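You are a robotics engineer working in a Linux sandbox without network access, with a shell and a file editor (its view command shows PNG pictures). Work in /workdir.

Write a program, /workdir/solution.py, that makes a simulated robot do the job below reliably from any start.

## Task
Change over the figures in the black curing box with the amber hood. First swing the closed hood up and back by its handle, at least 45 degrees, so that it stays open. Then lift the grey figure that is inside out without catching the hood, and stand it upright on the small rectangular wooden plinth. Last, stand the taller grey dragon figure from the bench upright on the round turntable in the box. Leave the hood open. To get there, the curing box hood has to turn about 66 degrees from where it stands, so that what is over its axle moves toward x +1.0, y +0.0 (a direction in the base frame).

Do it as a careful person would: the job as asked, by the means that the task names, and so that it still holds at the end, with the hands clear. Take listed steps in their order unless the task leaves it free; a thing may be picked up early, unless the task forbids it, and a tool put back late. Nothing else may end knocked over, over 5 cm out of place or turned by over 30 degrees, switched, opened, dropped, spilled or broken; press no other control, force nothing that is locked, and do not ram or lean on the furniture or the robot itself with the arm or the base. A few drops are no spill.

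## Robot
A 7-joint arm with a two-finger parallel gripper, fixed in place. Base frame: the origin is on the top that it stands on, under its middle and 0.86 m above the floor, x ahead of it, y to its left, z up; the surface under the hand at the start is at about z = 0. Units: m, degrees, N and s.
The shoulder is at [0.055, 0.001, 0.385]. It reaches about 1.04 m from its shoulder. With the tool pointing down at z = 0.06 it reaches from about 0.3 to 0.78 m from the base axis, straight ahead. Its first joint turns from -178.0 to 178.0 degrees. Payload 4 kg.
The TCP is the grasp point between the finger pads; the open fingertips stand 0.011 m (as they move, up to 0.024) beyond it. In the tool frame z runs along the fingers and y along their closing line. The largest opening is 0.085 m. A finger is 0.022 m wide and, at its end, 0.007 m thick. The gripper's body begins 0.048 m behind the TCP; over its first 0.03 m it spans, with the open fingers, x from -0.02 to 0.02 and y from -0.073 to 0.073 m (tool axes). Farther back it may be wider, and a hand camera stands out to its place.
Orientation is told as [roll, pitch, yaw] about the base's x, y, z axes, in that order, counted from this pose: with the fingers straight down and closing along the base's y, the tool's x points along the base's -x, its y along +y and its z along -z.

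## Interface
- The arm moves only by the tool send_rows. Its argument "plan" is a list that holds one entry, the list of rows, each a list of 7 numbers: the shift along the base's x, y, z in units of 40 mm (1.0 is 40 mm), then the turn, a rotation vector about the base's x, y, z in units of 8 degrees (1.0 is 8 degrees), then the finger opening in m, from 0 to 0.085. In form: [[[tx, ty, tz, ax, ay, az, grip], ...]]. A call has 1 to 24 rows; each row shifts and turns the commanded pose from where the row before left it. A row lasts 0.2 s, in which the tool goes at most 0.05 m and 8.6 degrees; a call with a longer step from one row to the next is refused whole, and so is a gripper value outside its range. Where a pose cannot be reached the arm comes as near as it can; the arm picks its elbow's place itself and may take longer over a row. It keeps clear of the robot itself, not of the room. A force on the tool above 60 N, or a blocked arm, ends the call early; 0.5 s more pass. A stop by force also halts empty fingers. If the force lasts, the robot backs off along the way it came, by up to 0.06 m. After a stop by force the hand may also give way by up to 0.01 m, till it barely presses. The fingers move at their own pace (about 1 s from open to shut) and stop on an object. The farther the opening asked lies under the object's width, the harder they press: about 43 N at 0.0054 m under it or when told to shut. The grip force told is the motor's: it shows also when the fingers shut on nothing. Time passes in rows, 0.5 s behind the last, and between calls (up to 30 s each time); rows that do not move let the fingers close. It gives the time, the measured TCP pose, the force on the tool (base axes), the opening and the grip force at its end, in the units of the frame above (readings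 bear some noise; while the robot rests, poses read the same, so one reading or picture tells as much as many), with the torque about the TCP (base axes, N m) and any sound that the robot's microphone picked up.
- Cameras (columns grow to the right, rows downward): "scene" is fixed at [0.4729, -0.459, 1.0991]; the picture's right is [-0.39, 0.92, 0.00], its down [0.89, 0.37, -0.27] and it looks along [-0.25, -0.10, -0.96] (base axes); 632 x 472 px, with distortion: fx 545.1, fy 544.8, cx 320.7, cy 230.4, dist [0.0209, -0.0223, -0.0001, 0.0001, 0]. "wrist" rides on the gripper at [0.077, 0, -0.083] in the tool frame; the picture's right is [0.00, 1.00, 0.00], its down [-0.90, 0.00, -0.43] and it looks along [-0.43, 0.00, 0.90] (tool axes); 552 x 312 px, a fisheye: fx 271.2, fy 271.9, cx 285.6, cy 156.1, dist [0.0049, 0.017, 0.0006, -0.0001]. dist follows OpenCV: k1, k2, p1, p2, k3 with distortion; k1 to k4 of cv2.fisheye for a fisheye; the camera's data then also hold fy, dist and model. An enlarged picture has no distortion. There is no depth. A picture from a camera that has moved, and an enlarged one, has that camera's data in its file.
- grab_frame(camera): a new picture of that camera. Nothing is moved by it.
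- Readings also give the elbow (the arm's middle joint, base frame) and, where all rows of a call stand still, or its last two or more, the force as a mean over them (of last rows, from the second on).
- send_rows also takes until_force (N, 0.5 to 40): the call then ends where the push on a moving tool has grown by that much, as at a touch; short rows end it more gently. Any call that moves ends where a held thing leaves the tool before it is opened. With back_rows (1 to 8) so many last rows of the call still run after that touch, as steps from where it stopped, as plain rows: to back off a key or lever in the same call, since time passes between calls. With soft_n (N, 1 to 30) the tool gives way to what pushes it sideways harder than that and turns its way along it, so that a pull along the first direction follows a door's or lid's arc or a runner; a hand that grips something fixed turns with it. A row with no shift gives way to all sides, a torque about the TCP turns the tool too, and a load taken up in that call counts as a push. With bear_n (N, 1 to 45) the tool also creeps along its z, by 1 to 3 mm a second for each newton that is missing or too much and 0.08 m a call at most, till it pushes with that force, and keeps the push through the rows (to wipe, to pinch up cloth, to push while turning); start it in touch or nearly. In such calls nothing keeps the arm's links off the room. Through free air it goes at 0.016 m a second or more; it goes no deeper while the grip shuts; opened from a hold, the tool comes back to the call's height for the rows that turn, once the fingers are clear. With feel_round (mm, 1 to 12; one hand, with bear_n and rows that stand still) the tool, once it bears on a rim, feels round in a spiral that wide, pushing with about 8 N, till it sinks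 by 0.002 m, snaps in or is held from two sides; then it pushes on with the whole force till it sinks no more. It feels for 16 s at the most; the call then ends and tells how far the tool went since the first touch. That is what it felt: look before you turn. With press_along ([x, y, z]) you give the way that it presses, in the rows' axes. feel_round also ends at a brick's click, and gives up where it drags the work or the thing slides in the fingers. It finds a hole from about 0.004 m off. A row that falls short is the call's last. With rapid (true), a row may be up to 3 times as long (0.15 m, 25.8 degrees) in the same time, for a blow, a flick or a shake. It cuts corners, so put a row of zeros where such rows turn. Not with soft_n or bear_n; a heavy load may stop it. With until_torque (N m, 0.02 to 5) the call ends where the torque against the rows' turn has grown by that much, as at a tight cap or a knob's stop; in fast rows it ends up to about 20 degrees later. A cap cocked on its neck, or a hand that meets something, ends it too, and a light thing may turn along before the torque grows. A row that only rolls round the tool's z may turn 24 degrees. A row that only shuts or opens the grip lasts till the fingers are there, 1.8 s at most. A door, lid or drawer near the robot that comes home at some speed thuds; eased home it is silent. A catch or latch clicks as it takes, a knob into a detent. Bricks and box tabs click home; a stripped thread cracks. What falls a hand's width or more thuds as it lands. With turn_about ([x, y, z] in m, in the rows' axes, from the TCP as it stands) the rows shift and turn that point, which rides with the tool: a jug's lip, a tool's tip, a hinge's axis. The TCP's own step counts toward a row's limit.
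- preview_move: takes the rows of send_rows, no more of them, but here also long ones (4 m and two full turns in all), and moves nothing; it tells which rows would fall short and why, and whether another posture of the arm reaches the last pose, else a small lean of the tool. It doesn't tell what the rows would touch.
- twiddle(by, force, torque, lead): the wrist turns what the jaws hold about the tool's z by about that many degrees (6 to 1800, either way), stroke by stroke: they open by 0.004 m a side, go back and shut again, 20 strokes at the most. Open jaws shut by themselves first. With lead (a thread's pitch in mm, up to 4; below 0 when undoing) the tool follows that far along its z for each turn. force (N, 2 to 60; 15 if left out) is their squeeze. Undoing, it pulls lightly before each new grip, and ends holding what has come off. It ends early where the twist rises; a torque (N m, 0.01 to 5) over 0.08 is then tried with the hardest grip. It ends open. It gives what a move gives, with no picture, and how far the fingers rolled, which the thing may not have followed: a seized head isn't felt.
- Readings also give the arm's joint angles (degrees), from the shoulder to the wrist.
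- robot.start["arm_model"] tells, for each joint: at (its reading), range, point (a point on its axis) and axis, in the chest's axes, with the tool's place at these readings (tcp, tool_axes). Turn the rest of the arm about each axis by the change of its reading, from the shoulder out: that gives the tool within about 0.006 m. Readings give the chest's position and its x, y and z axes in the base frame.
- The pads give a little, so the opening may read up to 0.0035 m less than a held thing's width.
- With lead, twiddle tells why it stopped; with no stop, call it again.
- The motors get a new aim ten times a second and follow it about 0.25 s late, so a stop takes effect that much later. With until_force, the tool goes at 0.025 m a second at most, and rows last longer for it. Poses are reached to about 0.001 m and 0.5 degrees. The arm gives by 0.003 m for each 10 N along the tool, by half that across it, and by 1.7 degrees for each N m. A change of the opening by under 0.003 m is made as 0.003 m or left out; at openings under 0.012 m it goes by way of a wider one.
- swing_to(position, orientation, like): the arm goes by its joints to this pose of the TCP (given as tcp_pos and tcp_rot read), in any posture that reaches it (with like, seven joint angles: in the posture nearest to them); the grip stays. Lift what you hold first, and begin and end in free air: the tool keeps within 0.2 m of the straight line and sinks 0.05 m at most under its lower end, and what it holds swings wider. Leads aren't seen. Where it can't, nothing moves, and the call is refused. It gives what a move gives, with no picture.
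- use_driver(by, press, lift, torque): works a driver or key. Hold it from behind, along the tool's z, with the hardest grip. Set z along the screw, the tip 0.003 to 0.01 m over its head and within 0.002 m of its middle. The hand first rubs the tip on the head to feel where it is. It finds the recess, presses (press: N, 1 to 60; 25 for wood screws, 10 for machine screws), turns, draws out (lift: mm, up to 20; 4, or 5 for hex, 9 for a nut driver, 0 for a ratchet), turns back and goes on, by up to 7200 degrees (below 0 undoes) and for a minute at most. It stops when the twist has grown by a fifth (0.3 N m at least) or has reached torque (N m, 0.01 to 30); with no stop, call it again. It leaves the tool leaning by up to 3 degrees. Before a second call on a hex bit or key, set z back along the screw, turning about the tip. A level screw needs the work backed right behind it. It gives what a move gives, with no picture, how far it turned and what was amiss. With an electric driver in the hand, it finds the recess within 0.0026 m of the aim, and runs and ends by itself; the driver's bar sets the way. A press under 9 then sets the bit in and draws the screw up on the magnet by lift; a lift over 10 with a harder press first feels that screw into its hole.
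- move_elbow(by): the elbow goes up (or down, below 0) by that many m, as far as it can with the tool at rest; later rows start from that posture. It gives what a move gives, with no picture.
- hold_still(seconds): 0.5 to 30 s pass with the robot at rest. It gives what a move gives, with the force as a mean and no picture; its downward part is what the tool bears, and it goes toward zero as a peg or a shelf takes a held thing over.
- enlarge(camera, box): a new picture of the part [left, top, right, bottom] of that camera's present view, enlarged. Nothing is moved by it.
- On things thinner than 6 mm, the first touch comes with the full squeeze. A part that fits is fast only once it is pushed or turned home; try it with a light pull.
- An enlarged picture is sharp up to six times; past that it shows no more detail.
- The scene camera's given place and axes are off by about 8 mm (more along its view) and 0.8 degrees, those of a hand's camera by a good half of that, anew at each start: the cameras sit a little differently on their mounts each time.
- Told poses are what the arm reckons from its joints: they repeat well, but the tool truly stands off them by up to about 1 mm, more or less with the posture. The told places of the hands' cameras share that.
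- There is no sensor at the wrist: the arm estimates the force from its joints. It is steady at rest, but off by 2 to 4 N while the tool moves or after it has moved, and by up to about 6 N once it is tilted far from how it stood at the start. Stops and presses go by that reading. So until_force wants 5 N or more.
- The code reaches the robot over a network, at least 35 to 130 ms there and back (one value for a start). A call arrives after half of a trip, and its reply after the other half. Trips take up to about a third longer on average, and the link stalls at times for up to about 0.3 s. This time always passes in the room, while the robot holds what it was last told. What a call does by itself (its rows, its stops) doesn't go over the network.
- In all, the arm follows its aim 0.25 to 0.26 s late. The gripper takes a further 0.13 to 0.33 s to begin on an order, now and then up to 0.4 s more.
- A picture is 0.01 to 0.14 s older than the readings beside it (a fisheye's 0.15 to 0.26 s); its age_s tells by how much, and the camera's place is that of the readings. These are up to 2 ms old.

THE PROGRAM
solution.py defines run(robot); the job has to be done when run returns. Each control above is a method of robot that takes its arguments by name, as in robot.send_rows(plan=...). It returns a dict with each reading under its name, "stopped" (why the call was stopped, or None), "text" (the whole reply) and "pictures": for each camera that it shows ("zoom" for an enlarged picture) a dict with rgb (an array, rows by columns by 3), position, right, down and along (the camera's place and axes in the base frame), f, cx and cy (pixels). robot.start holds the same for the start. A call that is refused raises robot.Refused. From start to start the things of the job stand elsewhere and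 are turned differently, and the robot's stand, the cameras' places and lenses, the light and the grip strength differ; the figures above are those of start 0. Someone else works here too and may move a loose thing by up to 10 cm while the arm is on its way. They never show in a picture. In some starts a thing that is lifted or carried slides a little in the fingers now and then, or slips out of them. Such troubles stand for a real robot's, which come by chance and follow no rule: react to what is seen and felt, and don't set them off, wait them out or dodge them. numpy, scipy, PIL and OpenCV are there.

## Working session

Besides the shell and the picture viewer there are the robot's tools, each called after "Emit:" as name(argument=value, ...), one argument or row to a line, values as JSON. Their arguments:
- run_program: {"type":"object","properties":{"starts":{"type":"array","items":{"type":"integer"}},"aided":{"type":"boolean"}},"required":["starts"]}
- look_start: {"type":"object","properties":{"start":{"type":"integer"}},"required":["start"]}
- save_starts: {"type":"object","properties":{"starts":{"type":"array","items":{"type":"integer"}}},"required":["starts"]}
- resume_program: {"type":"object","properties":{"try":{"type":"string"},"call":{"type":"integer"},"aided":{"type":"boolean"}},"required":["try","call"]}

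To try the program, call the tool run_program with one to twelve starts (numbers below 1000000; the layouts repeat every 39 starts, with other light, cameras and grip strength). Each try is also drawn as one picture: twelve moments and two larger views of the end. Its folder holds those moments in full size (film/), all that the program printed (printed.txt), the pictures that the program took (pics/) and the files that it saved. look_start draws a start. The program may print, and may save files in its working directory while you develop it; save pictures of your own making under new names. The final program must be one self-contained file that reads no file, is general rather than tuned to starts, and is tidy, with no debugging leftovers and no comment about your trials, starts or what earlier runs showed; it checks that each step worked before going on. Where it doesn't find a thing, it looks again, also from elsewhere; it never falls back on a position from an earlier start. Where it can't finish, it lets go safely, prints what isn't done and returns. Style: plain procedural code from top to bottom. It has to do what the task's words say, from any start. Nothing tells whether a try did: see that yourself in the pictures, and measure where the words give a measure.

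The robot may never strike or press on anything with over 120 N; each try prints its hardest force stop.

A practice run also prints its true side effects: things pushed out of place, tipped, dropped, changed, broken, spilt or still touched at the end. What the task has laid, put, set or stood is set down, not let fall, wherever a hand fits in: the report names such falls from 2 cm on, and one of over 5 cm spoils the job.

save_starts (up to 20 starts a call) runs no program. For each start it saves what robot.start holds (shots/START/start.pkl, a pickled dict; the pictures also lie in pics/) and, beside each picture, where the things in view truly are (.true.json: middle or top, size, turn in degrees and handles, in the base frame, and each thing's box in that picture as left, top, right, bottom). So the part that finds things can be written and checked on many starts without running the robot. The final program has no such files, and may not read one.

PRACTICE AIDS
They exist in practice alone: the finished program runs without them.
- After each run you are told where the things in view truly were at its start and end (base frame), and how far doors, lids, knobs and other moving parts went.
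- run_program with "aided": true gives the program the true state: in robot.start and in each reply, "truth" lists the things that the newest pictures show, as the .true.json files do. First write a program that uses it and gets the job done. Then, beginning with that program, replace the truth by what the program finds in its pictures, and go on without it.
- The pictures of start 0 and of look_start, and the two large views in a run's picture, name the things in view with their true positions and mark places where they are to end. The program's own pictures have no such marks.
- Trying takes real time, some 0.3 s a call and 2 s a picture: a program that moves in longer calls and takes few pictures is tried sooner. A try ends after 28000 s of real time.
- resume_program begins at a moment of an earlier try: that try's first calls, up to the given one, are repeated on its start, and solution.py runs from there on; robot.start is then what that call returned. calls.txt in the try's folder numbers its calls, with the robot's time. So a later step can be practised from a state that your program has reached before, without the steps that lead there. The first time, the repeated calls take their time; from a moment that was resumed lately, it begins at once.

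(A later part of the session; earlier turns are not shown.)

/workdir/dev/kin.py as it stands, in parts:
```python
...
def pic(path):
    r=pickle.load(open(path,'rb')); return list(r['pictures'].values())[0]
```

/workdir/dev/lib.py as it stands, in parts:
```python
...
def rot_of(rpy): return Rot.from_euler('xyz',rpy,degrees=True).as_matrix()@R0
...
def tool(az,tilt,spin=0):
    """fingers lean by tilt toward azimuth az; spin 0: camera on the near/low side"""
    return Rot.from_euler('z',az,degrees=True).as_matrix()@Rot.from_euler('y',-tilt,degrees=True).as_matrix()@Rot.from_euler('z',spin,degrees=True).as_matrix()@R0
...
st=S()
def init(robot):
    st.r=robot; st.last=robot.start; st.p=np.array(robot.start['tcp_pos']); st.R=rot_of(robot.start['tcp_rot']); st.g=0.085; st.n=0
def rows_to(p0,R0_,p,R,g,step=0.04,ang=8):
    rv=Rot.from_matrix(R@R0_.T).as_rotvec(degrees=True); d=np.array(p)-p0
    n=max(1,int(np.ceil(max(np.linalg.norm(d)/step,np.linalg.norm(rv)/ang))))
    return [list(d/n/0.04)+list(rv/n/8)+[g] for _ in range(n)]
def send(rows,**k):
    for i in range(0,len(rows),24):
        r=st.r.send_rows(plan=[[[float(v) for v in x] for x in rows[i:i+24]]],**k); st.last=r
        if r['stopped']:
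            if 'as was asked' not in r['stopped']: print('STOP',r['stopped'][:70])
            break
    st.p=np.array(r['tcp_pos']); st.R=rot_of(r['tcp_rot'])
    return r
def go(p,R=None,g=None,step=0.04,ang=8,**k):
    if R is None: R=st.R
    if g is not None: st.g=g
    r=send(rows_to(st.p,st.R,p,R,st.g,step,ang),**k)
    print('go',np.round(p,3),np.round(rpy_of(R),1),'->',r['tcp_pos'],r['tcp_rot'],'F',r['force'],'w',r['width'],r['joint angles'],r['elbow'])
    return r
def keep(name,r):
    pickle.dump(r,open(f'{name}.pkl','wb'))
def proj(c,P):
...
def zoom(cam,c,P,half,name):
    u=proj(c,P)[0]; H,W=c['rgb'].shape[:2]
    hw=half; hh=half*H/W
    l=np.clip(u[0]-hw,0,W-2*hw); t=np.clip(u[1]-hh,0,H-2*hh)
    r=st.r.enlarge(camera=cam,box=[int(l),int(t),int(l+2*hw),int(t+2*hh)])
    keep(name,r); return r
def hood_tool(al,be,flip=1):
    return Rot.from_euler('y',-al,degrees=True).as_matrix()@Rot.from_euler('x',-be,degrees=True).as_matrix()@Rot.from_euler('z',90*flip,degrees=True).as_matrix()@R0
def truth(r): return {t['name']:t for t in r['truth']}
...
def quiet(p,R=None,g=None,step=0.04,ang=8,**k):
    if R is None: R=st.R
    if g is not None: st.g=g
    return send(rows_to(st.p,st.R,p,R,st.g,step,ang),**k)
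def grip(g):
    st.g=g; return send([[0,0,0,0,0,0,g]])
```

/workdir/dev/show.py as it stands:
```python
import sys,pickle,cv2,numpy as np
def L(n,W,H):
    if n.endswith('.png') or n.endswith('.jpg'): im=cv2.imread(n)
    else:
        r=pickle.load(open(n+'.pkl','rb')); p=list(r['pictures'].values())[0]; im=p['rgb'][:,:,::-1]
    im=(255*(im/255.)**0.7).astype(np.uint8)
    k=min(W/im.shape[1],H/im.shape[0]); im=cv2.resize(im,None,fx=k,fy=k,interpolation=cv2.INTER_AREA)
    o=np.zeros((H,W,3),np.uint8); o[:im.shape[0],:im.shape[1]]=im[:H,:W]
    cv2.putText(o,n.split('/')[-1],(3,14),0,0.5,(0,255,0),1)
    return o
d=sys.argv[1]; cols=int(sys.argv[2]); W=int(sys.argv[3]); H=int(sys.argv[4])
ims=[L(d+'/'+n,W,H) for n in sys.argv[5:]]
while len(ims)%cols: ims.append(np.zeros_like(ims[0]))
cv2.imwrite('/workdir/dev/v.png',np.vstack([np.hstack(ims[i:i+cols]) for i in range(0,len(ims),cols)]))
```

Emit:
resume_program(
  try="runs/005_start2",
  call=25,
  aided=true,
)

```text
start 2: the program ran to its end; ended at 293 s after 261 calls; force stops 0; side effects: none; picture: runs/009_start2/film.png
truly, at the start (base frame, m): curing box hood middle [0.464, -0.69, 0.125], turned to -0.0 degrees (shut 0.0, open 85.0); statue plinth middle [0.083, -0.619, 0.013], turned 14.0 degrees; raw dragon casting middle [0.082, -0.737, 0.053], turned -74.0 degrees; water jug middle [0.145, -0.38, 0.073], turned -90.0 degrees
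truly, at the end (base frame, m): curing box hood middle [0.61, -0.69, 0.155], turned to 74.6 degrees (shut 0.0, open 85.0); raw robot casting middle [0.202, -0.567, 0.036], turned -14.0 degrees; statue plinth middle [0.083, -0.619, 0.013], turned 14.0 degrees; raw dragon casting middle [0.082, -0.737, 0.053], turned -74.0 degrees; curing box turntable top top [0.465, -0.69, 0.048], turned -92.0 degrees; curing box start button middle [0.32, -0.62, 0.043], slid to -0.0 (shut 0.0, open 0.002); water jug middle [0.147, -0.382, 0.073], turned -80.0 degrees; ultrasonic bath start button middle [0.392, -0.415, 0.103], slid to -0.0 (shut 0.0, open 0.002); ultrasonic bath time knob middle [0.39, -0.36, 0.109], turned to 0.0 degrees (shut 0.0, open 60.0); curing box turntable middle [0.465, -0.69, 0.045], turned to 1.5 degrees (shut 0.0, open 360.0); sponge middle [0.065, -0.907, 0.016]; bright paint pot middle [0.285, -0.907, 0.023], turned 0.0 degrees; cleaning tank middle [0.52, -0.42, 0.118], turned 0.0 degrees; paint mixer shake button middle [0.415, -0.88, 0.063], slid to -0.0 (shut 0.0, open 0.002); bright paint pot middle [0.285, -0.957, 0.023], turned 0.0 degrees; pickup winder wire spool middle [0.175, -0.126, 0.076], turned to 0.0 degrees (shut 0.0, open 360.0)
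truly, parts that move: curing box hood turns from 0 (shut) to 85 (open) degrees: -0 at the start, -0 to 74.6 on the way, 74.6 at the end; ultrasonic bath start button slides from 0 (shut) to 2 (open) mm: -0 at the start, -0 to -0 on the way, -0 at the end; curing box start button slides from 0 (shut) to 2 (open) mm: -0 at the start, -0 to -0 on the way, -0 at the end; ultrasonic bath time knob turns from 0 (shut) to 60 (open) degrees: 0 at the start, 0 to 0 on the way, 0 at the end; curing box turntable turns from 0 (shut) to 360 (open) degrees: 0 at the start, 0 to 1.5 on the way, 1.5 at the end; paint mixer shake button slides from 0 (shut) to 2 (open) mm: -0 at the start, -0 to -0 on the way, -0 at the end; paint mixer spinning cup turns from 0 (shut) to 360 (open) degrees: 0 at the start, 0 to 0 on the way, 0 at the end; badge press ram slides from 0 (shut) to 87 (open) mm: -0 at the start, -0 to -0 on the way, -0 at the end
go [ 0.395 -0.696  0.195] [  0. -35. -15.] -> [0.3943, -0.696, 0.194] [0.1, -34.6, -15.0] F [0.0, 2.3, 2.1] w 0.0851 [-78.3, 64.8, -7.0, 47.3, -29.6, 54.1, -104.0] [0.132, -0.374, 0.565]
go [ 0.461 -0.714  0.097] [  0. -35. -15.] -> [0.4623, -0.7144, 0.0977] [-0.1, -35.0, -14.8] F [0.0, 3.0, 2.1] w 0.0851 [-72.3, 79.5, -5.2, 31.4, -30.3, 52.9, -107.5] [0.1811, -0.3959, 0.462]
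0.0161 {'name': 'raw robot casting', 'centre': [0.464, -0.716, 0.085], 'size': [0.063, 0.052, 0.073], 'yaw': -15.0, 'tilt': 0, 'foot_top_z': [0.048, 0.121]}
rel 0  w 0.0161 0.0161 -> rel 0 tilt 3 shift(mm, along/across) [-1. -0. -7.]
rel 20  w 0.0161 0.0161 -> rel 0 tilt 0 shift(mm, along/across) [-2. -0. -1.]
rel 40  w 0.0161 0.0161 -> rel 3 tilt 0 shift(mm, along/across) [  8.   0. -40.]
rel 60  w 0.0163 0.0163 -> rel 1 tilt 1 shift(mm, along/across) [-4.  0. -3.]
rel 80  w 0.0621 0.0621 -> rel 81 tilt 0 shift(mm, along/across) [0. 1. 0.]
rel 100  w 0.0621 0.0621 -> rel 99 tilt 0 shift(mm, along/across) [ 0. -1.  0.]
rel 120  w 0.0168 0.0168 -> rel 177 tilt 0 shift(mm, along/across) [-8. -0.  0.]
rel 140  w 0.0161 0.0161 -> rel -180 tilt 0 shift(mm, along/across) [3. 0. 0.]
rel 160  w 0.0161 0.0161 -> rel -180 tilt 14 shift(mm, along/across) [ 0. -1. -8.]
rel -180  w 0.0161 0.0161 -> rel -180 tilt 0 shift(mm, along/across) [-1. -0. -1.]
rel -160  w 0.0161 0.0161 -> rel -180 tilt 0 shift(mm, along/across) [ 1.  0. -2.]
rel -140  w 0.0161 0.0161 -> rel -180 tilt 18 shift(mm, along/across) [ 2.  1. -9.]
rel -120  w 0.0161 0.0161 -> rel -180 tilt 1 shift(mm, along/across) [ 4.  1. -2.]
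rel -100  w 0.0621 0.0621 -> rel -100 tilt 0 shift(mm, along/across) [ 0. -1.  0.]
rel -80  w 0.0621 0.0621 -> rel -80 tilt 0 shift(mm, along/across) [1. 1. 0.]
rel -60  w 0.0173 0.0124 -> rel 0 tilt 0 shift(mm, along/across) [-16.   1. -38.]
rel -40  w 0.0161 0.0161 -> rel 0 tilt 0 shift(mm, along/across) [ 2. -0. -1.]
rel -20  w 0.0161 0.0161 -> rel 0 tilt 20 shift(mm, along/across) [ 3. -0. -9.]
```

```bash
cd /workdir/runs/009_start2; python3 - <<'E'
import pickle,cv2,numpy as np
def L(n):
    r=pickle.load(open(n+'.pkl','rb')); p=list(r['pictures'].values())[0]; im=p['rgb'][::-1,::-1,::-1]
    im=cv2.resize((255*(im/255.)**0.7).astype(np.uint8),(276,276),interpolation=cv2.INTER_AREA); cv2.putText(im,n,(3,14),0,0.5,(0,255,0),1); return im
ims=[L(f'zhr{i}') for i in (0,20,40,80,160,180,220,260,300,320,340,120)]
cv2.imwrite('/workdir/dev/v.png',np.vstack([np.hstack(ims[i:i+6]) for i in (0,6)]))
for i in (20,40,300,340):
    t,r=pickle.load(open(f'thr{i}.pkl','rb')); w=pickle.load(open(f'whr{i}.pkl','rb'))
    print(i,t,r['text'].replace('\n',' | ')[:260],list(w.keys()))
E
```

```text
20 {'name': 'raw robot casting', 'centre': [0.2, -0.57, 0.075], 'size': [0.063, 0.052, 0.073], 'yaw': -14.0, 'tilt': 0, 'foot_top_z': [0.039, 0.112]} t: 66.5 | tcp_pos: [0.1981, -0.569, 0.0897] | tcp_rot: [0.2, -35.1, -14.1] | force: [1.0, 2.5, 4.1] | wrist_torque: [-0.23, 0.48, -0.41] | width: 0.0161 | finger_force: 43.5 | joint angles: [-105.6, 60.5, -20.1, 88.5, -34.0, 32.1, -68.9] | elbow: [-0.044, -0.3 ['stopped', 'text', 'taken', 'truth', 'pictures']
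40 {'name': 'raw robot casting', 'centre': [0.21, -0.571, 0.036], 'size': [0.063, 0.052, 0.073], 'yaw': -12.0, 'tilt': 0, 'foot_top_z': [0.0, 0.073]} t: 80.1 | tcp_pos: [0.1993, -0.5685, 0.0895] | tcp_rot: [0.0, -35.0, -15.0] | force: [1.5, 2.3, 2.5] | wrist_torque: [-0.31, 0.33, -0.35] | width: 0.0161 | finger_force: 0.1 | joint angles: [-105.3, 60.2, -19.8, 89.5, -35.6, 31.0, -68.3] | elbow: [-0.0411, -0. ['stopped', 'text', 'taken', 'truth', 'pictures']
300 {'name': 'raw robot casting', 'centre': [0.189, -0.564, 0.038], 'size': [0.063, 0.052, 0.073], 'yaw': -15.0, 'tilt': 0, 'foot_top_z': [0.001, 0.074]} t: 260.2 | tcp_pos: [0.2013, -0.5676, 0.0893] | tcp_rot: [0.1, -34.9, -15.1] | force: [0.6, 1.6, 1.9] | wrist_torque: [-0.13, 0.22, -0.17] | width: 0.0124 | finger_force: 32.3 | joint angles: [-95.8, 57.9, -4.0, 90.1, -55.0, 38.6, -55.1] | elbow: [0.019, -0.35 ['stopped', 'text', 'taken', 'truth', 'pictures']
340 {'name': 'raw robot casting', 'centre': [0.207, -0.575, 0.067], 'size': [0.063, 0.052, 0.073], 'yaw': -15.0, 'tilt': 20, 'foot_top_z': [0.022, 0.112]} t: 287.7 | tcp_pos: [0.2009, -0.5735, 0.0891] | tcp_rot: [0.1, -34.6, -14.9] | force: [-0.6, 2.2, 2.4] | wrist_torque: [-0.31, 0.02, -0.07] | width: 0.0161 | finger_force: 15.1 | joint angles: [-127.0, 86.6, -75.5, 87.1, -114.6, -45.8, 36.4] | elbow: [-0.201,  ['stopped', 'text', 'taken', 'truth', 'pictures']
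```

View /workdir/dev/v.png

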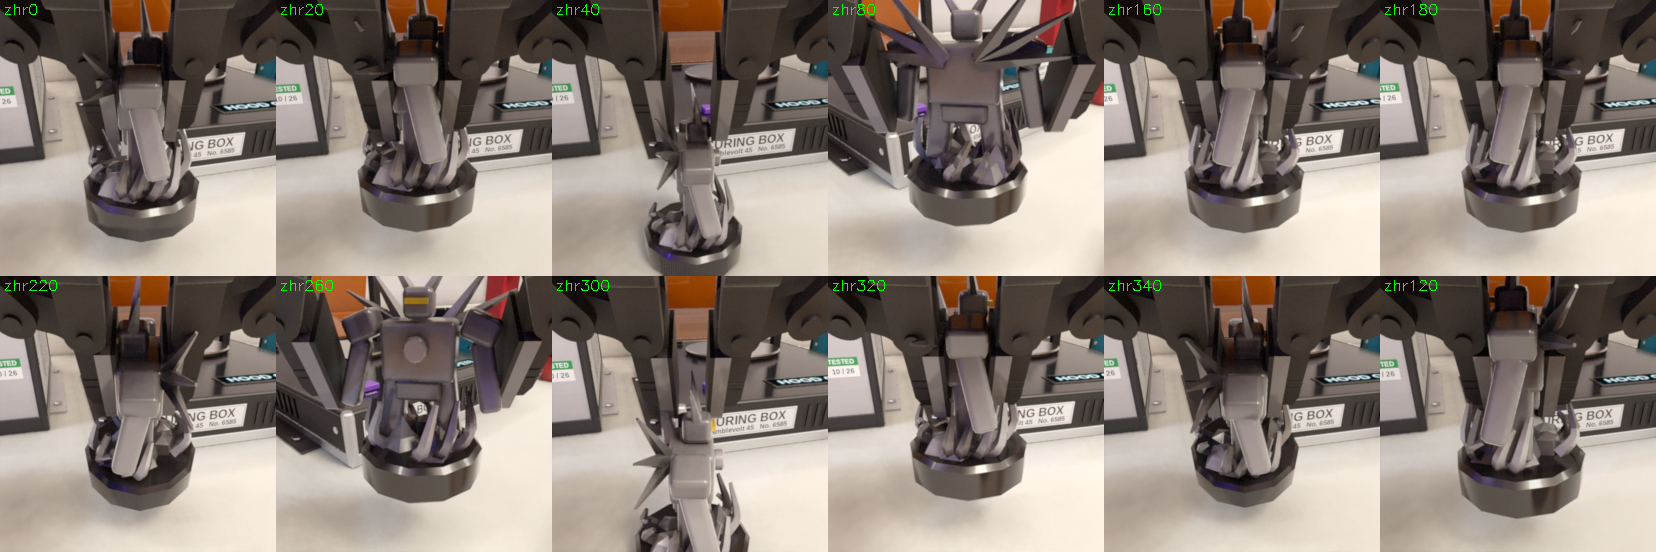

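```bash
cd /workdir
cat > dev/e7.py <<'E'
def still(): return send([[0,0,0,0,0,0,st.g]]*2)
def big(name,box):
    z=st.r.enlarge(camera='wrist',box=box); keep(name,z); print(name,z['pictures']['zoom']['rgb'].shape,z['text'])
def run(robot):
    init(robot)
    T=truth(robot.start); hp=np.array(T['curing box hood']['handles'][0])
    go([0.2,-0.55,0.36],tool(-20,0)); r=still(); keep('ra',r)
    r=robot.grab_frame(camera='wrist'); keep('wa',r)
    big('za',[130,150,440,312]); big('za2',[120,0,432,312]); big('za3',[0,0,552,312])
    r=robot.grab_frame(camera='scene'); keep('sa',r)
    zoom('scene',r['pictures']['scene'],[0.2,-0.55,0.42],70,'zs')
    go([0.25,-0.55,0.3],tool(-20,60)); r=still(); keep('rb',r)
    r=robot.grab_frame(camera='scene'); keep('sb',r)
    zoom('scene',r['pictures']['scene'],[0.2,-0.53,0.33],70,'zs2')
    go([0.25,-0.55,0.3],tool(-20,70,80)); r=still(); keep('rc',r)
    r=robot.grab_frame(camera='scene'); keep('sc',r)
    zoom('scene',r['pictures']['scene'],[0.17,-0.53,0.33],80,'zs3')
    r=robot.preview_move(plan=[[[10,0,0,0,0,0,0.085],[-10,0,0,0,0,0,0.085]]]); print(r)
    r=robot.preview_move(plan=[[[1,0,0,0,0,0,0.085]]]); print(r)
E
cat dev/lib.py dev/e7.py > solution.py
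```

```text
(no output)
```

Emit:
run_program(
  starts=[33],
  aided=true,
)

```text
start 33: the program ran to its end; ended at 12 s after 18 calls; force stops 0; side effects: none; picture: runs/010_start33/film.png
truly, at the start (base frame, m): curing box hood middle [0.464, -0.64, 0.125], turned to -0.0 degrees (shut 0.0, open 85.0); statue plinth middle [0.086, -0.567, 0.013], turned -89.0 degrees; raw dragon casting middle [0.192, -0.847, 0.053], turned 82.0 degrees; ultrasonic bath time knob middle [0.39, -0.31, 0.109], turned to 0.0 degrees (shut 0.0, open 60.0); resin casting manual middle [0.533, -0.014, 0.455], turned -90.0 degrees; ultrasonic bath start button middle [0.392, -0.365, 0.103], slid to -0.0 (shut 0.0, open 0.002); turntable manual middle [0.54, 0.004, 0.455], turned -90.0 degrees; cleaning tank middle [0.52, -0.37, 0.118], turned 0.0 degrees; drum tuning manual middle [0.537, 0.022, 0.455], turned -90.0 degrees; patch wiring manual middle [0.542, 0.04, 0.455], turned -90.0 degrees; room acoustics manual middle [0.532, 0.058, 0.455], turned -90.0 degrees; mic placement manual middle [0.532, 0.076, 0.455], turned -90.0 degrees
truly, at the end (base frame, m): curing box hood middle [0.464, -0.64, 0.125], turned to -0.0 degrees (shut 0.0, open 85.0); statue plinth middle [0.086, -0.567, 0.013], turned -89.0 degrees; raw dragon casting middle [0.192, -0.847, 0.053], turned 82.0 degrees; curing box start button middle [0.32, -0.57, 0.043], slid to -0.0 (shut 0.0, open 0.002); ultrasonic bath start button middle [0.392, -0.365, 0.103], slid to -0.0 (shut 0.0, open 0.002); ultrasonic bath time knob middle [0.39, -0.31, 0.109], turned to 0.0 degrees (shut 0.0, open 60.0); water jug middle [0.145, -0.33, 0.073], turned -90.0 degrees; cleaning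 tank middle [0.52, -0.37, 0.118], turned 0.0 degrees; paint mixer shake button middle [0.415, -0.83, 0.063], slid to -0.0 (shut 0.0, open 0.002); bright paint pot middle [0.285, -0.857, 0.023], turned 0.0 degrees
truly, parts that move: curing box hood turns from 0 (shut) to 85 (open) degrees: -0 at the start, -0 to -0 on the way, -0 at the end; ultrasonic bath time knob turns from 0 (shut) to 60 (open) degrees: 0 at the start, 0 to 0 on the way, 0 at the end; ultrasonic bath start button slides from 0 (shut) to 2 (open) mm: -0 at the start, -0 to -0 on the way, -0 at the end; curing box start button slides from 0 (shut) to 2 (open) mm: -0 at the start, -0 to -0 on the way, -0 at the end; paint mixer shake button slides from 0 (shut) to 2 (open) mm: -0 at the start, -0 to -0 on the way, -0 at the end
 -0.33, 0.073], 'size': [0.173, 0.12, 0.145], 'yaw': -90.0, 'tilt': 0, 'foot_top_z': [0.0, 0.145], 'handles': [[0.145, -0.41, 0.08]]}, {'name': 'cleaning tank', 'centre': [0.52, -0.37, 0.118], 'size': [0.128, 0.125, 0.135], 'yaw': 0.0, 'tilt': 0, 'foot_top_z': [0.05, 0.186]}, {'name': 'paint mixer shake button', 'centre': [0.415, -0.83, 0.063], 'handles': [[0.415, -0.83, 0.066]], 'moves': 'slides', 'axis': [0.0, 0.0, -1.0], 'now': -0.0, 'shut_open': [0.0, 0.002]}, {'name': 'bright paint pot', 'centre': [0.285, -0.857, 0.023], 'size': [0.033, 0.033, 0.046], 'yaw': 0.0, 'tilt': 0, 'foot_top_z': [0.0, 0.046]}], 'pictures': {}}
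{'stopped': None, 'text': 'every row is in reach', 'every row is in reach': '', 'truth': [{'name': 'curing box hood', 'centre': [0.464, -0.64, 0.125], 'handles': [[0.387, -0.64, 0.197]], 'moves': 'turns', 'axis': [0.0, 1.0, 0.0], 'pivot': [0.557, -0.64, 0.044], 'now': -0.0, 'shut_open': [0.0, 85.0]}, {'name': 'statue plinth', 'centre': [0.086, -0.567, 0.013], 'size': [0.1, 0.08, 0.025], 'yaw': -89.0, 'tilt': 0, 'foot_top_z': [0.0, 0.025]}, {'name': 'raw dragon casting', 'centre': [0.192, -0.847, 0.053], 'size': [0.059, 0.052, 0.106], 'yaw': 82.0, 'tilt': 0, 'foot_top_z': [0.0, 0.106]}, {'name': 'curing box start button', 'centre': [0.32, -0.57, 0.043], 'handles': [[0.32, -0.57, 0.046]], 'moves': 'slides', 'axis': [0.0, 0.0, -1.0], 'now': -0.0, 'shut_open': [0.0, 0.002]}, {'name': 'ultrasonic bath start button', 'centre': [0.392, -0.365, 0.103], 'handles': [[0.392, -0.365, 0.106]], 'moves': 'slides', 'axis': [0.0, 0.0, -1.0], 'now': -0.0, 'shut_open': [0.0, 0.002]}, {'name': 'ultrasonic bath time knob', 'centre': [0.39, -0.31, 0.109], 'handles': [[0.39, -0.31, 0.111]], 'moves': 'turns', 'axis': [0.0, 0.0, -1.0], 'pivot': [0.39, -0.31, 0.1], 'now': 0.0, 'shut_open': [0.0, 60.0]}, {'name': 'water jug', 'centre': [0.145, -0.33, 0.073], 'size': [0.173, 0.12, 0.145], 'yaw': -90.0, 'tilt': 0, 'foot_top_z': [0.0, 0.145], 'handles': [[0.145, -0.41, 0.08]]}, {'name': 'cleaning tank', 'centre': [0.52, -0.37, 0.118], 'size': [0.128, 0.125, 0.135], 'yaw': 0.0, 'tilt': 0, 'foot_top_z': [0.05, 0.186]}, {'name': 'paint mixer shake button', 'centre': [0.415, -0.83, 0.063], 'handles': [[0.415, -0.83, 0.066]], 'moves': 'slides', 'axis': [0.0, 0.0, -1.0], 'now': -0.0, 'shut_open': [0.0, 0.002]}, {'name': 'bright paint pot', 'centre': [0.285, -0.857, 0.023], 'size': [0.033, 0.033, 0.046], 'yaw':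 0.0, 'tilt': 0, 'foot_top_z': [0.0, 0.046]}], 'pictures': {}}
```

```bash
cd /workdir/runs/010_start33; grep -v "^{" printed.txt | cut -c1-200; grep -o "'text': '[^']*'" printed.txt | cut -c1-600; python3 ../../dev/show.py . 3 552 420 wa za za3 zs zs2 zs3
```

```text
go [ 0.2  -0.55  0.36] [  0.   0. -20.] -> [0.2009, -0.5501, 0.36] [-0.1, 0.2, -20.0] F [0.2, -0.5, 0.3] w 0.0852 [-61.0, 39.4, 30.8, 61.9, -18.8, 83.4, -112.0] [0.1849, -0.239, 0.7082]
za (552, 552, 3) 1.40 times; it has an f, cx and cy of its own
za2 (552, 552, 3) 1.36 times; it has an f, cx and cy of its own
za3 (552, 552, 3) 0.47 times; it has an f, cx and cy of its own
go [ 0.25 -0.55  0.3 ] [  0. -60. -20.] -> [0.2499, -0.5505, 0.3013] [0.1, -60.2, -19.9] F [-2.4, 0.5, -0.9] w 0.0852 [-103.5, 41.0, -8.5, 102.0, -76.1, 54.9, -44.6] [-0.0099, -0.2661, 0.703]
go [ 0.25 -0.55  0.3 ] [-69.7  -9.4  66.5] -> [0.2498, -0.5492, 0.3004] [-70.2, -9.4, 66.5] F [-3.9, 0.2, 1.0] w 0.0852 [-111.7, 47.6, -16.7, 104.2, -82.0, 57.6, 47.6] [-0.06, -0.2849, 0.6701]
'text': 'every row is in reach'
'text': 'every row is in reach'
```

View /workdir/dev/v.png

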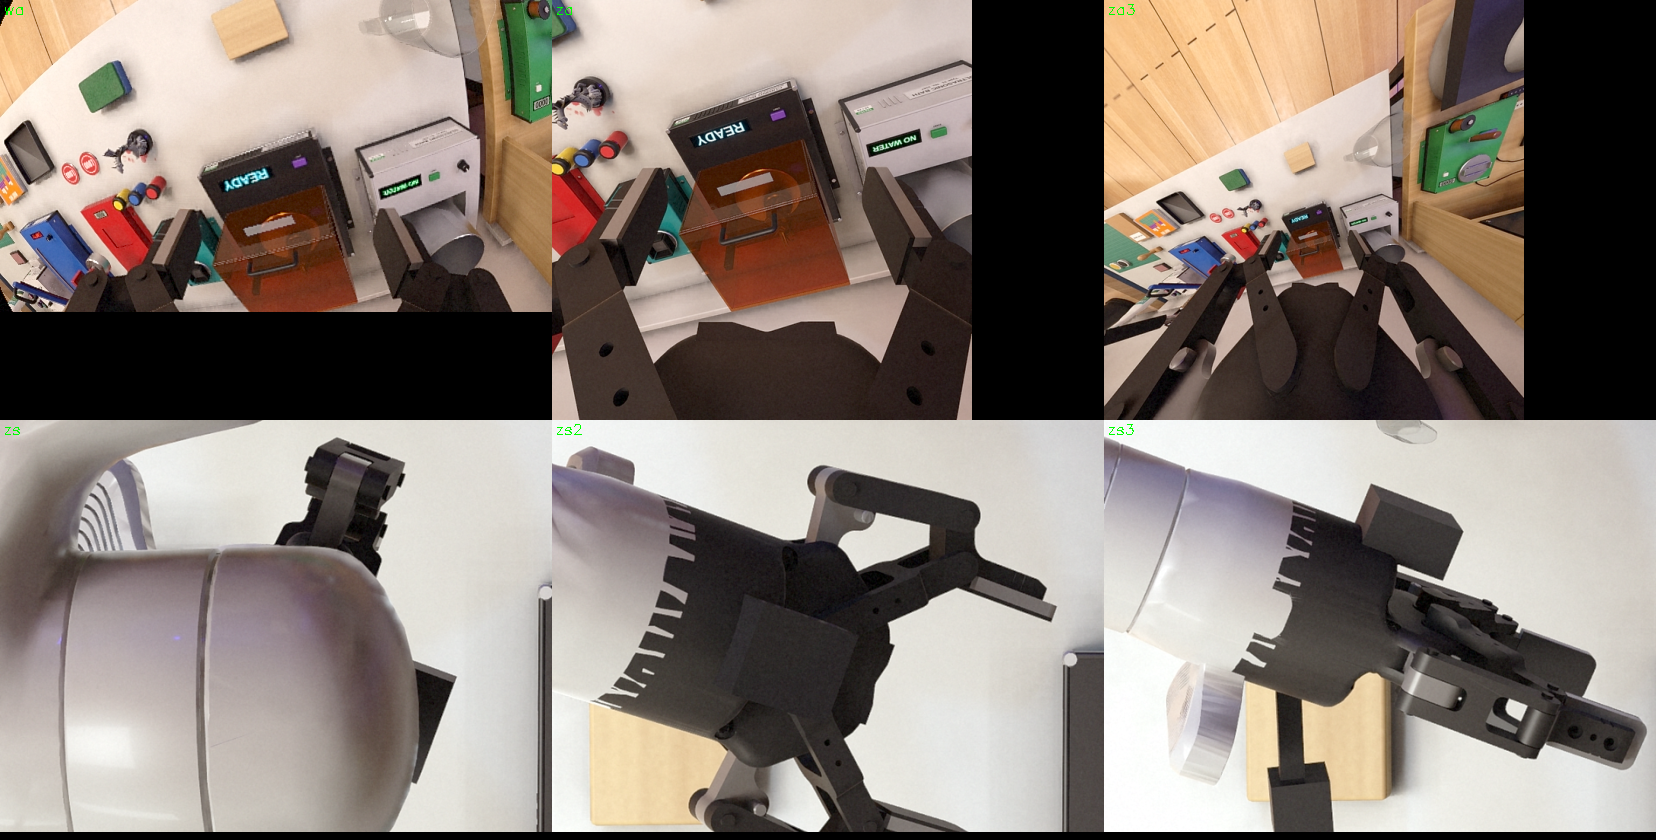

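```bash
cd /workdir/dev; cat > t2.py <<'E'
from kin import *
d='../runs/010_start33/'
def G(im): return np.ascontiguousarray((255*(im[:,:,::-1]/255.)**0.6).astype(np.uint8))
def line(im,c,A,B,col,k=1):
    u=proj(c,np.linspace(A,B,12))*k+(k-1)/2; cv2.polylines(im,[np.round(u*16).astype(np.int32)],False,col,1,cv2.LINE_AA,4)
c=pic(d+'zs3.pkl'); r=pickle.load(open(d+'rc.pkl','rb')); p=np.array(r['tcp_pos']); R=rot_of(r['tcp_rot'])
im=G(c['rgb']); im=cv2.copyMakeBorder(im,0,80,0,0,0)
for x in np.arange(-0.06,0.121,0.02): line(im,c,p+R@[x,0,-0.2],p+R@[x,0,0.02],(0,0,255) if abs(x)<1e-6 else (0,200,0))
for z in np.arange(-0.2,0.021,0.02): line(im,c,p+R@[-0.06,0,z],p+R@[0.12,0,z],(0,0,255) if abs(z)<1e-6 or abs(z+.1)<1e-6 else (0,200,0))
print('view dir in tool',R.T@(p-c['position']))
c=pic(d+'za.pkl'); r=pickle.load(open(d+'ra.pkl','rb')); p=np.array(r['tcp_pos']); R=rot_of(r['tcp_rot'])
im2=cv2.resize(G(c['rgb']),None,fx=2,fy=2,interpolation=cv2.INTER_CUBIC)
for s in (1,-1):
    V=np.array([[x,s*y,z] for x in(-.011,.011) for y in(.0425,.0495) for z in (.011,-.0265)])
    for i in range(8):
        for b in (1,2,4):
            if not i&b: line(im2,c,p+R@V[i],p+R@V[i|b],(0,255,0),2)
cv2.imwrite('v.png',np.hstack([im,im2[250:250+im.shape[0]]]))
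print({k:v for k,v in c.items() if k!='rgb'})
E
python3 t2.py
```

```text
view dir in tool [0.17472763 0.75594459 0.25909699]
{'position': array([ 0.1282, -0.5249,  0.4436]), 'right': array([ 3.431e-01,  9.393e-01, -9.000e-04]), 'down': array([ 0.8508, -0.3104,  0.424 ]), 'along': array([ 0.398 , -0.1463, -0.9056]), 'f': 378.8, 'cx': 277.1, 'cy': 142.0, 'age_s': 0.23}
```

View /workdir/dev/v.png

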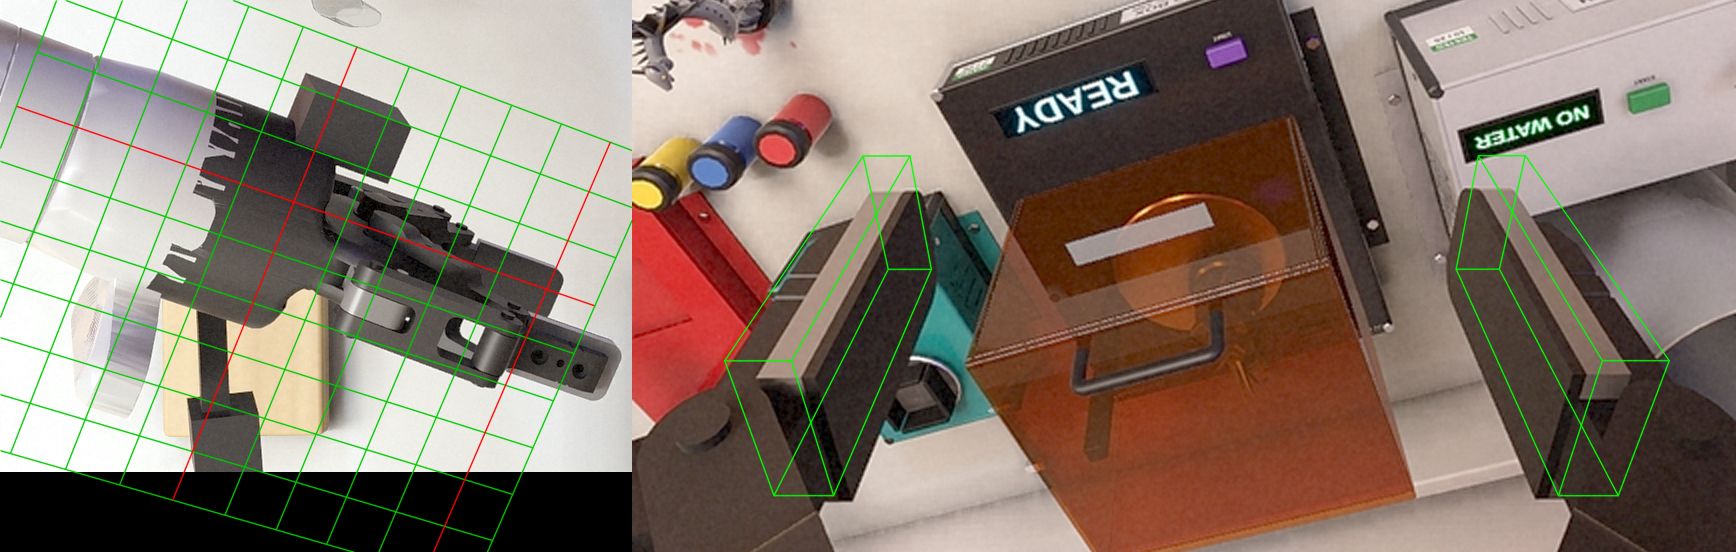

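```bash
cd /workdir; df -h . | tail -1
cat >> dev/lib.py <<'E'
def view(name,P=None,rad=0.07):
    send([[0,0,0,0,0,0,st.g]]*2)
    w=st.r.start['pictures']['wrist']; Rs=rot_of(st.r.start['tcp_rot'])
    if P is None: box=[int(w['cx'])-156,0,int(w['cx'])+156,312]
    else:
        M=st.R@Rs.T; c=dict(w); c['position']=st.p+M@(w['position']-st.r.start['tcp_pos'])
        for k in('right','down','along'): c[k]=M@w[k]
        u=proj(c,P)[0]; half=int(min(150,w['f']*rad/np.linalg.norm(P-c['position'])))
        l=int(np.clip(u[0]-half,0,552-2*half)); t=int(np.clip(u[1]-half,0,312-2*half)); box=[l,t,l+2*half,t+2*half]
    z=st.r.enlarge(camera='wrist',box=box); z['p']=st.p; z['R']=st.R; z['width']=st.last['width']; keep(name,z); return z
E
cat > dev/e8.py <<'E'
def rep(n,r): print(n,r['tcp_pos'],r['force'],r['wrist_torque'],r['width'],r['joint angles'])
def run(robot):
    init(robot); keep('start',robot.start)
    T=truth(robot.start)
    h=T['curing box hood']; hp=np.array(h['handles'][0]); piv=np.array(h['pivot']); y0=hp[1]
    d=np.array(T['raw dragon casting']['centre']); pl=np.array(T['statue plinth']['centre'])
    quiet([0.20,y0+0.24,0.40],tool(-60,0)); view('v0')
    quiet([0.06,y0+0.07,0.38],tool(0,0)); view('v1')
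    quiet([0.18,y0+0.06,0.30],tool(80,0)); view('v2')
    quiet([0.27,y0+0.05,0.30],tool(0,25)); view('v3')
    R=hood_tool(22,41)
    quiet(hp-0.09*R[:,2],R,g=0.028); view('h',hp,0.07)
    quiet(hp-0.015*R[:,2],R,step=0.01,until_force=8)
    r=grip(0.0); rep('grip',r)
    off=st.p-hp; rows=[]; p0=st.p
    for t in np.linspace(0,73,25)[1:]:
        p=piv+Rot.from_euler('y',t,degrees=True).apply(hp-piv)+off
        rows+=rows_to(p0,st.R if not rows else R,p,R,0.0); p0=p
    r=send(rows); rep('arc',r); print('  aim',p.round(4))
    r=grip(0.018); rep('open',r)
    quiet(st.p-0.06*R[:,2],R,step=0.015)
    quiet([0.40,y0+0.1,0.32],hood_tool(22,41),g=0.085)
    R=tool(-20,35); f=np.array([0.465,y0,0.085])
    r=quiet(f-0.2*R[:,2],R); z=view('b'); f=np.array(truth(z)['raw robot casting']['centre'])
    print('ROBOT',truth(z)['raw robot casting'],truth(z)['curing box hood']['now'])
    r=quiet(f-0.115*R[:,2],R); rep('fig',r); view('r',f,0.06)
    quiet([0.3,y0+0.06,0.27],R)
    for n,P in (('p',pl),('d',d)):
        rad=np.degrees(np.arctan2(P[1],P[0]-0.06)); rr=np.hypot(P[1],P[0]-0.06)
        R=tool(rad+(20 if rr>0.7 else 50 if rr>0.5 else 80),30); r=quiet([P[0],P[1],0.08]-0.17*R[:,2],R); rep(n,r); view(n,P,0.09)
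E
cat dev/lib.py dev/e8.py > solution.py
```

```text
/dev/vda        252G  1.7G   80G   3% /
```

Emit:
run_program(
  starts=[0,1,3,5,9,12,14,15,26,33,35,36],
  aided=true,
)

```text
start 0: the program ran to its end; ended at 52 s after 34 calls; force stops 0; side effects: none; picture: runs/011_start0/film.png
truly, at the start (base frame, m): curing box hood middle [0.464, -0.69, 0.125], turned to -0.0 degrees (shut 0.0, open 85.0); statue plinth middle [0.018, -0.703, 0.013], turned 2.0 degrees; raw dragon casting middle [0.278, -0.399, 0.053], turned 126.0 degrees; water jug middle [0.145, -0.38, 0.073], turned -90.0 degrees
truly, at the end (base frame, m): curing box hood middle [0.604, -0.69, 0.158], turned to 71.8 degrees (shut 0.0, open 85.0); raw robot casting middle [0.472, -0.702, 0.085], turned 164.0 degrees; statue plinth middle [0.018, -0.703, 0.013], turned 2.0 degrees; raw dragon casting middle [0.278, -0.399, 0.053], turned 126.0 degrees; curing box turntable top top [0.465, -0.69, 0.048], turned -90.0 degrees; water jug middle [0.145, -0.38, 0.073], turned -90.0 degrees; ultrasonic bath start button middle [0.392, -0.415, 0.103], slid to -0.0 (shut 0.0, open 0.002); ultrasonic bath time knob middle [0.39, -0.36, 0.109], turned to 0.0 degrees (shut 0.0, open 60.0); curing box start button middle [0.32, -0.62, 0.043], slid to -0.0 (shut 0.0, open 0.002); pickup winder wire spool middle [0.175, -0.126, 0.076], turned to 0.0 degrees (shut 0.0, open 360.0); cleaning tank middle [0.52, -0.42, 0.118], turned 0.0 degrees; pickup winder zero button middle [0.325, -0.128, 0.063], slid to -0.0 (shut 0.0, open 0.002); pickup winder crank middle [0.225, -0.079, 0.094], turned to 0.0 degrees (shut 0.0, open 360.0); curing box turntable middle [0.465, -0.69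, 0.045], turned to -0.0 degrees (shut 0.0, open 360.0); pickup winder face plate middle [0.337, -0.04, 0.066], turned to 0.0 degrees (shut 0.0, open 360.0); bright paint pot middle [0.231, -0.82, 0.023], turned 0.0 degrees
truly, parts that move: curing box hood turns from 0 (shut) to 85 (open) degrees: -0 at the start, -0 to 73.6 on the way, 71.8 at the end; ultrasonic bath start button slides from 0 (shut) to 2 (open) mm: -0 at the start, -0 to -0 on the way, -0 at the end; ultrasonic bath time knob turns from 0 (shut) to 60 (open) degrees: 0 at the start, 0 to 0 on the way, 0 at the end; curing box start button slides from 0 (shut) to 2 (open) mm: -0 at the start, -0 to -0 on the way, -0 at the end; paint mixer shake button slides from 0 (shut) to 2 (open) mm: -0 at the start, -0 to -0 on the way, -0 at the end; paint mixer spinning cup turns from 0 (shut) to 360 (open) degrees: 0 at the start, 0 to 0 on the way, 0 at the end; badge press ram slides from 0 (shut) to 87 (open) mm: -0 at the start, -0 to -0 on the way, -0 at the end; badge press lever turns from 0 (shut) to 35 (open) degrees: -0 at the start, -0 to -0 on the way, -0 at the end
grip [0.382, -0.68, 0.2077] [-2.0, -0.9, -0.5] [0.23, 0.44, 0.04] 0.0067 [-61.7, 49.5, 3.8, 88.2, 5.1, -3.1, -40.2]
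arc [0.6491, -0.6799, 0.2618] [-1.1, -3.4, -0.4] [0.09, 0.31, -0.06] 0.0067 [-37.4, 67.2, 22.7, 37.2, -1.7, 35.2, -58.7]
  aim [ 0.6486 -0.68    0.262 ]
open [0.6512, -0.6791, 0.2643] [2.9, -1.6, 0.8] [0.14, 0.13, -0.02] 0.0181 [-37.5, 67.0, 22.4, 37.3, -2.0, 35.0, -58.7]
ROBOT {'name': 'raw robot casting', 'centre': [0.472, -0.702, 0.085], 'size': [0.063, 0.052, 0.073], 'yaw': 164.0, 'tilt': 0, 'foot_top_z': [0.048, 0.121]} 71.8
fig [0.4085, -0.6797, 0.1803] [0.8, -0.6, -1.6] [0.09, 0.12, 0.0] 0.0851 [-72.2, 61.4, 3.7, 57.5, -43.8, 47.3, -99.9]
p [-0.0053, -0.6213, 0.2269] [1.3, -0.7, 0.5] [0.25, 0.49, -0.09] 0.0851 [-93.9, 38.7, 14.6, 96.5, -54.5, 29.5, -105.3]
d [0.1971, -0.4263, 0.2281] [-1.4, -1.0, 1.1] [0.13, 0.0, -0.09] 0.0851 [-96.5, 37.7, -7.6, 98.1, -28.7, 58.1, -53.1]

start 1: the program ran to its end; ended at 54 s after 34 calls; force stops 0; side effects: none; picture: runs/011_start1/film.png
truly, at the start (base frame, m): curing box hood middle [0.464, -0.64, 0.125], turned to -0.0 degrees (shut 0.0, open 85.0); statue plinth middle [0.061, -0.551, 0.013], turned -75.0 degrees; raw dragon casting middle [0.185, -0.478, 0.053], turned -42.0 degrees; resin casting manual middle [0.533, -0.014, 0.455], turned -90.0 degrees; turntable manual middle [0.54, 0.004, 0.455], turned -90.0 degrees; bright paint pot middle [0.652, -0.32, 0.583], turned -115.0 degrees; drum tuning manual middle [0.537, 0.022, 0.455], turned -90.0 degrees; bright paint pot middle [0.652, -0.363, 0.583], turned -78.0 degrees; bright paint pot middle [0.652, -0.406, 0.583], turned -91.0 degrees; patch wiring manual middle [0.542, 0.04, 0.455], turned -90.0 degrees; ultrasonic bath time knob middle [0.39, -0.31, 0.109], turned to 0.0 degrees (shut 0.0, open 60.0); room acoustics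 manual middle [0.532, 0.058, 0.455], turned -90.0 degrees; bright paint pot middle [0.652, -0.449, 0.583], turned -104.0 degrees; ultrasonic bath start button middle [0.392, -0.365, 0.103], slid to -0.0 (shut 0.0, open 0.002); mic placement manual middle [0.532, 0.076, 0.455], turned -90.0 degrees; bright paint pot middle [0.652, -0.492, 0.583], turned -67.0 degrees
truly, at the end (base frame, m): curing box hood middle [0.603, -0.64, 0.158], turned to 71.2 degrees (shut 0.0, open 85.0); raw robot casting middle [0.456, -0.623, 0.085], turned -4.0 degrees; statue plinth middle [0.061, -0.551, 0.013], turned -75.0 degrees; raw dragon casting middle [0.185, -0.478, 0.053], turned -42.0 degrees; curing box turntable top top [0.465, -0.64, 0.048], turned -90.0 degrees; water jug middle [0.145, -0.33, 0.073], turned -90.0 degrees; curing box start button middle [0.32, -0.57, 0.043], slid to -0.0 (shut 0.0, open 0.002); ultrasonic bath start button middle [0.392, -0.365, 0.103], slid to -0.0 (shut 0.0, open 0.002); ultrasonic bath time knob middle [0.39, -0.31, 0.109], turned to 0.0 degrees (shut 0.0, open 60.0); sponge middle [0.025, -0.77, 0.016]; bright paint pot middle [0.245, -0.77, 0.023], turned 0.0 degrees; bright paint pot middle [0.245, -0.82, 0.023], turned 0.0 degrees; curing box turntable middle [0.465, -0.64, 0.045], turned to -0.0 degrees (shut 0.0, open 360.0); pickup winder wire spool middle [0.175, -0.076, 0.076], turned to 0.0 degrees (shut 0.0, open 360.0)
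truly, parts that move: curing box hood turns from 0 (shut) to 85 (open) degrees: -0 at the start, -0 to 73.2 on the way, 71.2 at the end; ultrasonic bath time knob turns from 0 (shut) to 60 (open) degrees: 0 at the start, 0 to 0 on the way, 0 at the end; ultrasonic bath start button slides from 0 (shut) to 2 (open) mm: -0 at the start, -0 to -0 on the way, -0 at the end; curing box start button slides from 0 (shut) to 2 (open) mm: -0 at the start, -0 to -0 on the way, -0 at the end; paint mixer shake button slides from 0 (shut) to 2 (open) mm: -0 at the start, -0 to -0 on the way, -0 at the end; paint mixer spinning cup turns from 0 (shut) to 360 (open) degrees: 0 at the start, 0 to 0 on the way, 0 at the end; badge press ram slides from 0 (shut) to 87 (open) mm: -0 at the start, -0 to -0 on the way, -0 at the end; badge press lever turns from 0 (shut) to 35 (open) degrees: -0 at the start, -0 to -0 on the way, -0 at the end
grip [0.3826, -0.6294, 0.207] [0.6, 2.7, 1.5] [-0.18, 0.15, -0.01] 0.0068 [-56.4, 45.9, 7.5, 98.5, 0.2, -9.8, -39.0]
arc [0.649, -0.6294, 0.261] [-1.3, 5.1, 0.9] [-0.25, 0.35, 0.23] 0.0068 [-29.8, 62.2, 29.8, 51.0, -8.4, 29.4, -57.5]
  aim [ 0.6492 -0.6294  0.2613]
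open [0.6507, -0.631, 0.2631] [2.8, 1.5, 1.6] [-0.18, 0.21, 0.03] 0.0168 [-29.8, 62.2, 29.8, 51.2, -8.5, 28.6, -57.6]
ROBOT {'name': 'raw robot casting', 'centre': [0.456, -0.623, 0.085], 'size': [0.063, 0.052, 0.073], 'yaw': -4.0, 'tilt': 0, 'foot_top_z': [0.048, 0.121]} 71.2
fig [0.3947, -0.6009, 0.1797] [0.3, -0.5, 1.7] [0.01, 0.2, 0.1] 0.0852 [-69.9, 52.0, 5.3, 80.0, -55.5, 38.8, -85.7]
p [-0.0049, -0.496, 0.2277] [1.3, 0.7, 1.0] [0.06, 0.33, -0.11] 0.0852 [-105.6, 34.1, 13.9, 106.1, -54.4, 48.2, -62.7]
d [0.1008, -0.4851, 0.2275] [-1.1, -0.5, 1.4] [0.19, 0.05, 0.05] 0.0852 [-98.9, 40.4, 6.6, 91.4, -36.6, 64.0, -50.2]

start 3: the program ran to its end; ended at 48 s after 34 calls; force stops 0; side effects: none; picture: runs/011_start3/film.png
truly, at the start (base frame, m): curing box hood middle [0.464, -0.64, 0.125], turned to -0.0 degrees (shut 0.0, open 85.0); statue plinth middle [0.182, -0.767, 0.013], turned -56.0 degrees; raw dragon casting middle [0.135, -0.591, 0.053], turned 70.0 degrees; water jug middle [0.145, -0.33, 0.073], turned -90.0 degrees
truly, at the end (base frame, m): curing box hood middle [0.604, -0.64, 0.158], turned to 71.5 degrees (shut 0.0, open 85.0); raw robot casting middle [0.484, -0.627, 0.085], turned 179.0 degrees; statue plinth middle [0.182, -0.767, 0.013], turned -56.0 degrees; raw dragon casting middle [0.135, -0.591, 0.053], turned 70.0 degrees; curing box turntable top top [0.465, -0.64, 0.048], turned -90.0 degrees; water jug middle [0.145, -0.33, 0.073], turned -90.0 degrees; curing box start button middle [0.32, -0.57, 0.043], slid to -0.0 (shut 0.0, open 0.002); sponge middle [0.065, -0.807, 0.016]; ultrasonic bath start button middle [0.392, -0.365, 0.103], slid to -0.0 (shut 0.0, open 0.002); bright paint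 pot middle [0.285, -0.807, 0.023], turned 0.0 degrees; ultrasonic bath time knob middle [0.39, -0.31, 0.109], turned to 0.0 degrees (shut 0.0, open 60.0); bright paint pot middle [0.285, -0.857, 0.023], turned 0.0 degrees
truly, parts that move: curing box hood turns from 0 (shut) to 85 (open) degrees: -0 at the start, -0 to 73.3 on the way, 71.5 at the end; ultrasonic bath start button slides from 0 (shut) to 2 (open) mm: -0 at the start, -0 to -0 on the way, -0 at the end; ultrasonic bath time knob turns from 0 (shut) to 60 (open) degrees: 0 at the start, 0 to 0 on the way, 0 at the end; curing box start button slides from 0 (shut) to 2 (open) mm: -0 at the start, -0 to -0 on the way, -0 at the end; paint mixer shake button slides from 0 (shut) to 2 (open) mm: -0 at the start, -0 to -0 on the way, -0 at the end; paint mixer spinning cup turns from 0 (shut) to 360 (open) degrees: 0 at the start, 0 to 0 on the way, 0 at the end; badge press ram slides from 0 (shut) to 87 (open) mm: -0 at the start, -0 to -0 on the way, -0 at the end; badge press lever turns from 0 (shut) to 35 (open) degrees: -0 at the start, -0 to -0 on the way, -0 at the end
grip [0.3832, -0.6311, 0.207] [0.4, -1.3, 0.2] [0.28, 0.32, 0.18] 0.0068 [-55.5, 46.1, 9.2, 98.1, 7.4, -9.3, -47.0]
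arc [0.6496, -0.6305, 0.2612] [0.4, -3.5, -0.1] [0.06, 0.34, 0.05] 0.0068 [-32.1, 61.5, 23.3, 50.8, 1.9, 28.9, -63.5]
  aim [ 0.6498 -0.6311  0.2613]
open [0.6517, -0.6295, 0.2634] [5.2, -1.8, 1.7] [0.2, 0.37, -0.23] 0.018 [-32.0, 61.3, 23.2, 51.0, 1.9, 28.7, -63.5]
ROBOT {'name': 'raw robot casting', 'centre': [0.484, -0.627, 0.085], 'size': [0.063, 0.052, 0.073], 'yaw': 179.0, 'tilt': 0, 'foot_top_z': [0.048, 0.121]} 71.5
fig [0.4218, -0.6051, 0.1783] [0.8, -0.7, -0.8] [-0.03, 0.06, 0.22] 0.0852 [-72.0, 53.6, -2.8, 76.8, -46.0, 34.9, -93.9]
p [0.1407, -0.693, 0.2263] [2.5, 0.5, -0.9] [-0.09, 0.35, -0.08] 0.0852 [-80.9, 46.5, 16.1, 79.7, -46.6, 36.5, -117.8]
d [0.0639, -0.5447, 0.228] [0.8, -1.7, 0.1] [0.21, 0.07, 0.13] 0.0852 [-104.3, 37.3, 1.6, 98.1, -44.8, 44.1, -74.7]

start 5: the program ran to its end; ended at 47 s after 34 calls; force stops 0; side effects: none; picture: runs/011_start5/film.png
truly, at the start (base frame, m): curing box hood middle [0.464, -0.64, 0.125], turned to -0.0 degrees (shut 0.0, open 85.0); statue plinth middle [0.11, -0.724, 0.013], turned -178.0 degrees; raw dragon casting middle [0.153, -0.822, 0.053], turned 5.0 degrees; water jug middle [0.145, -0.33, 0.073], turned -90.0 degrees
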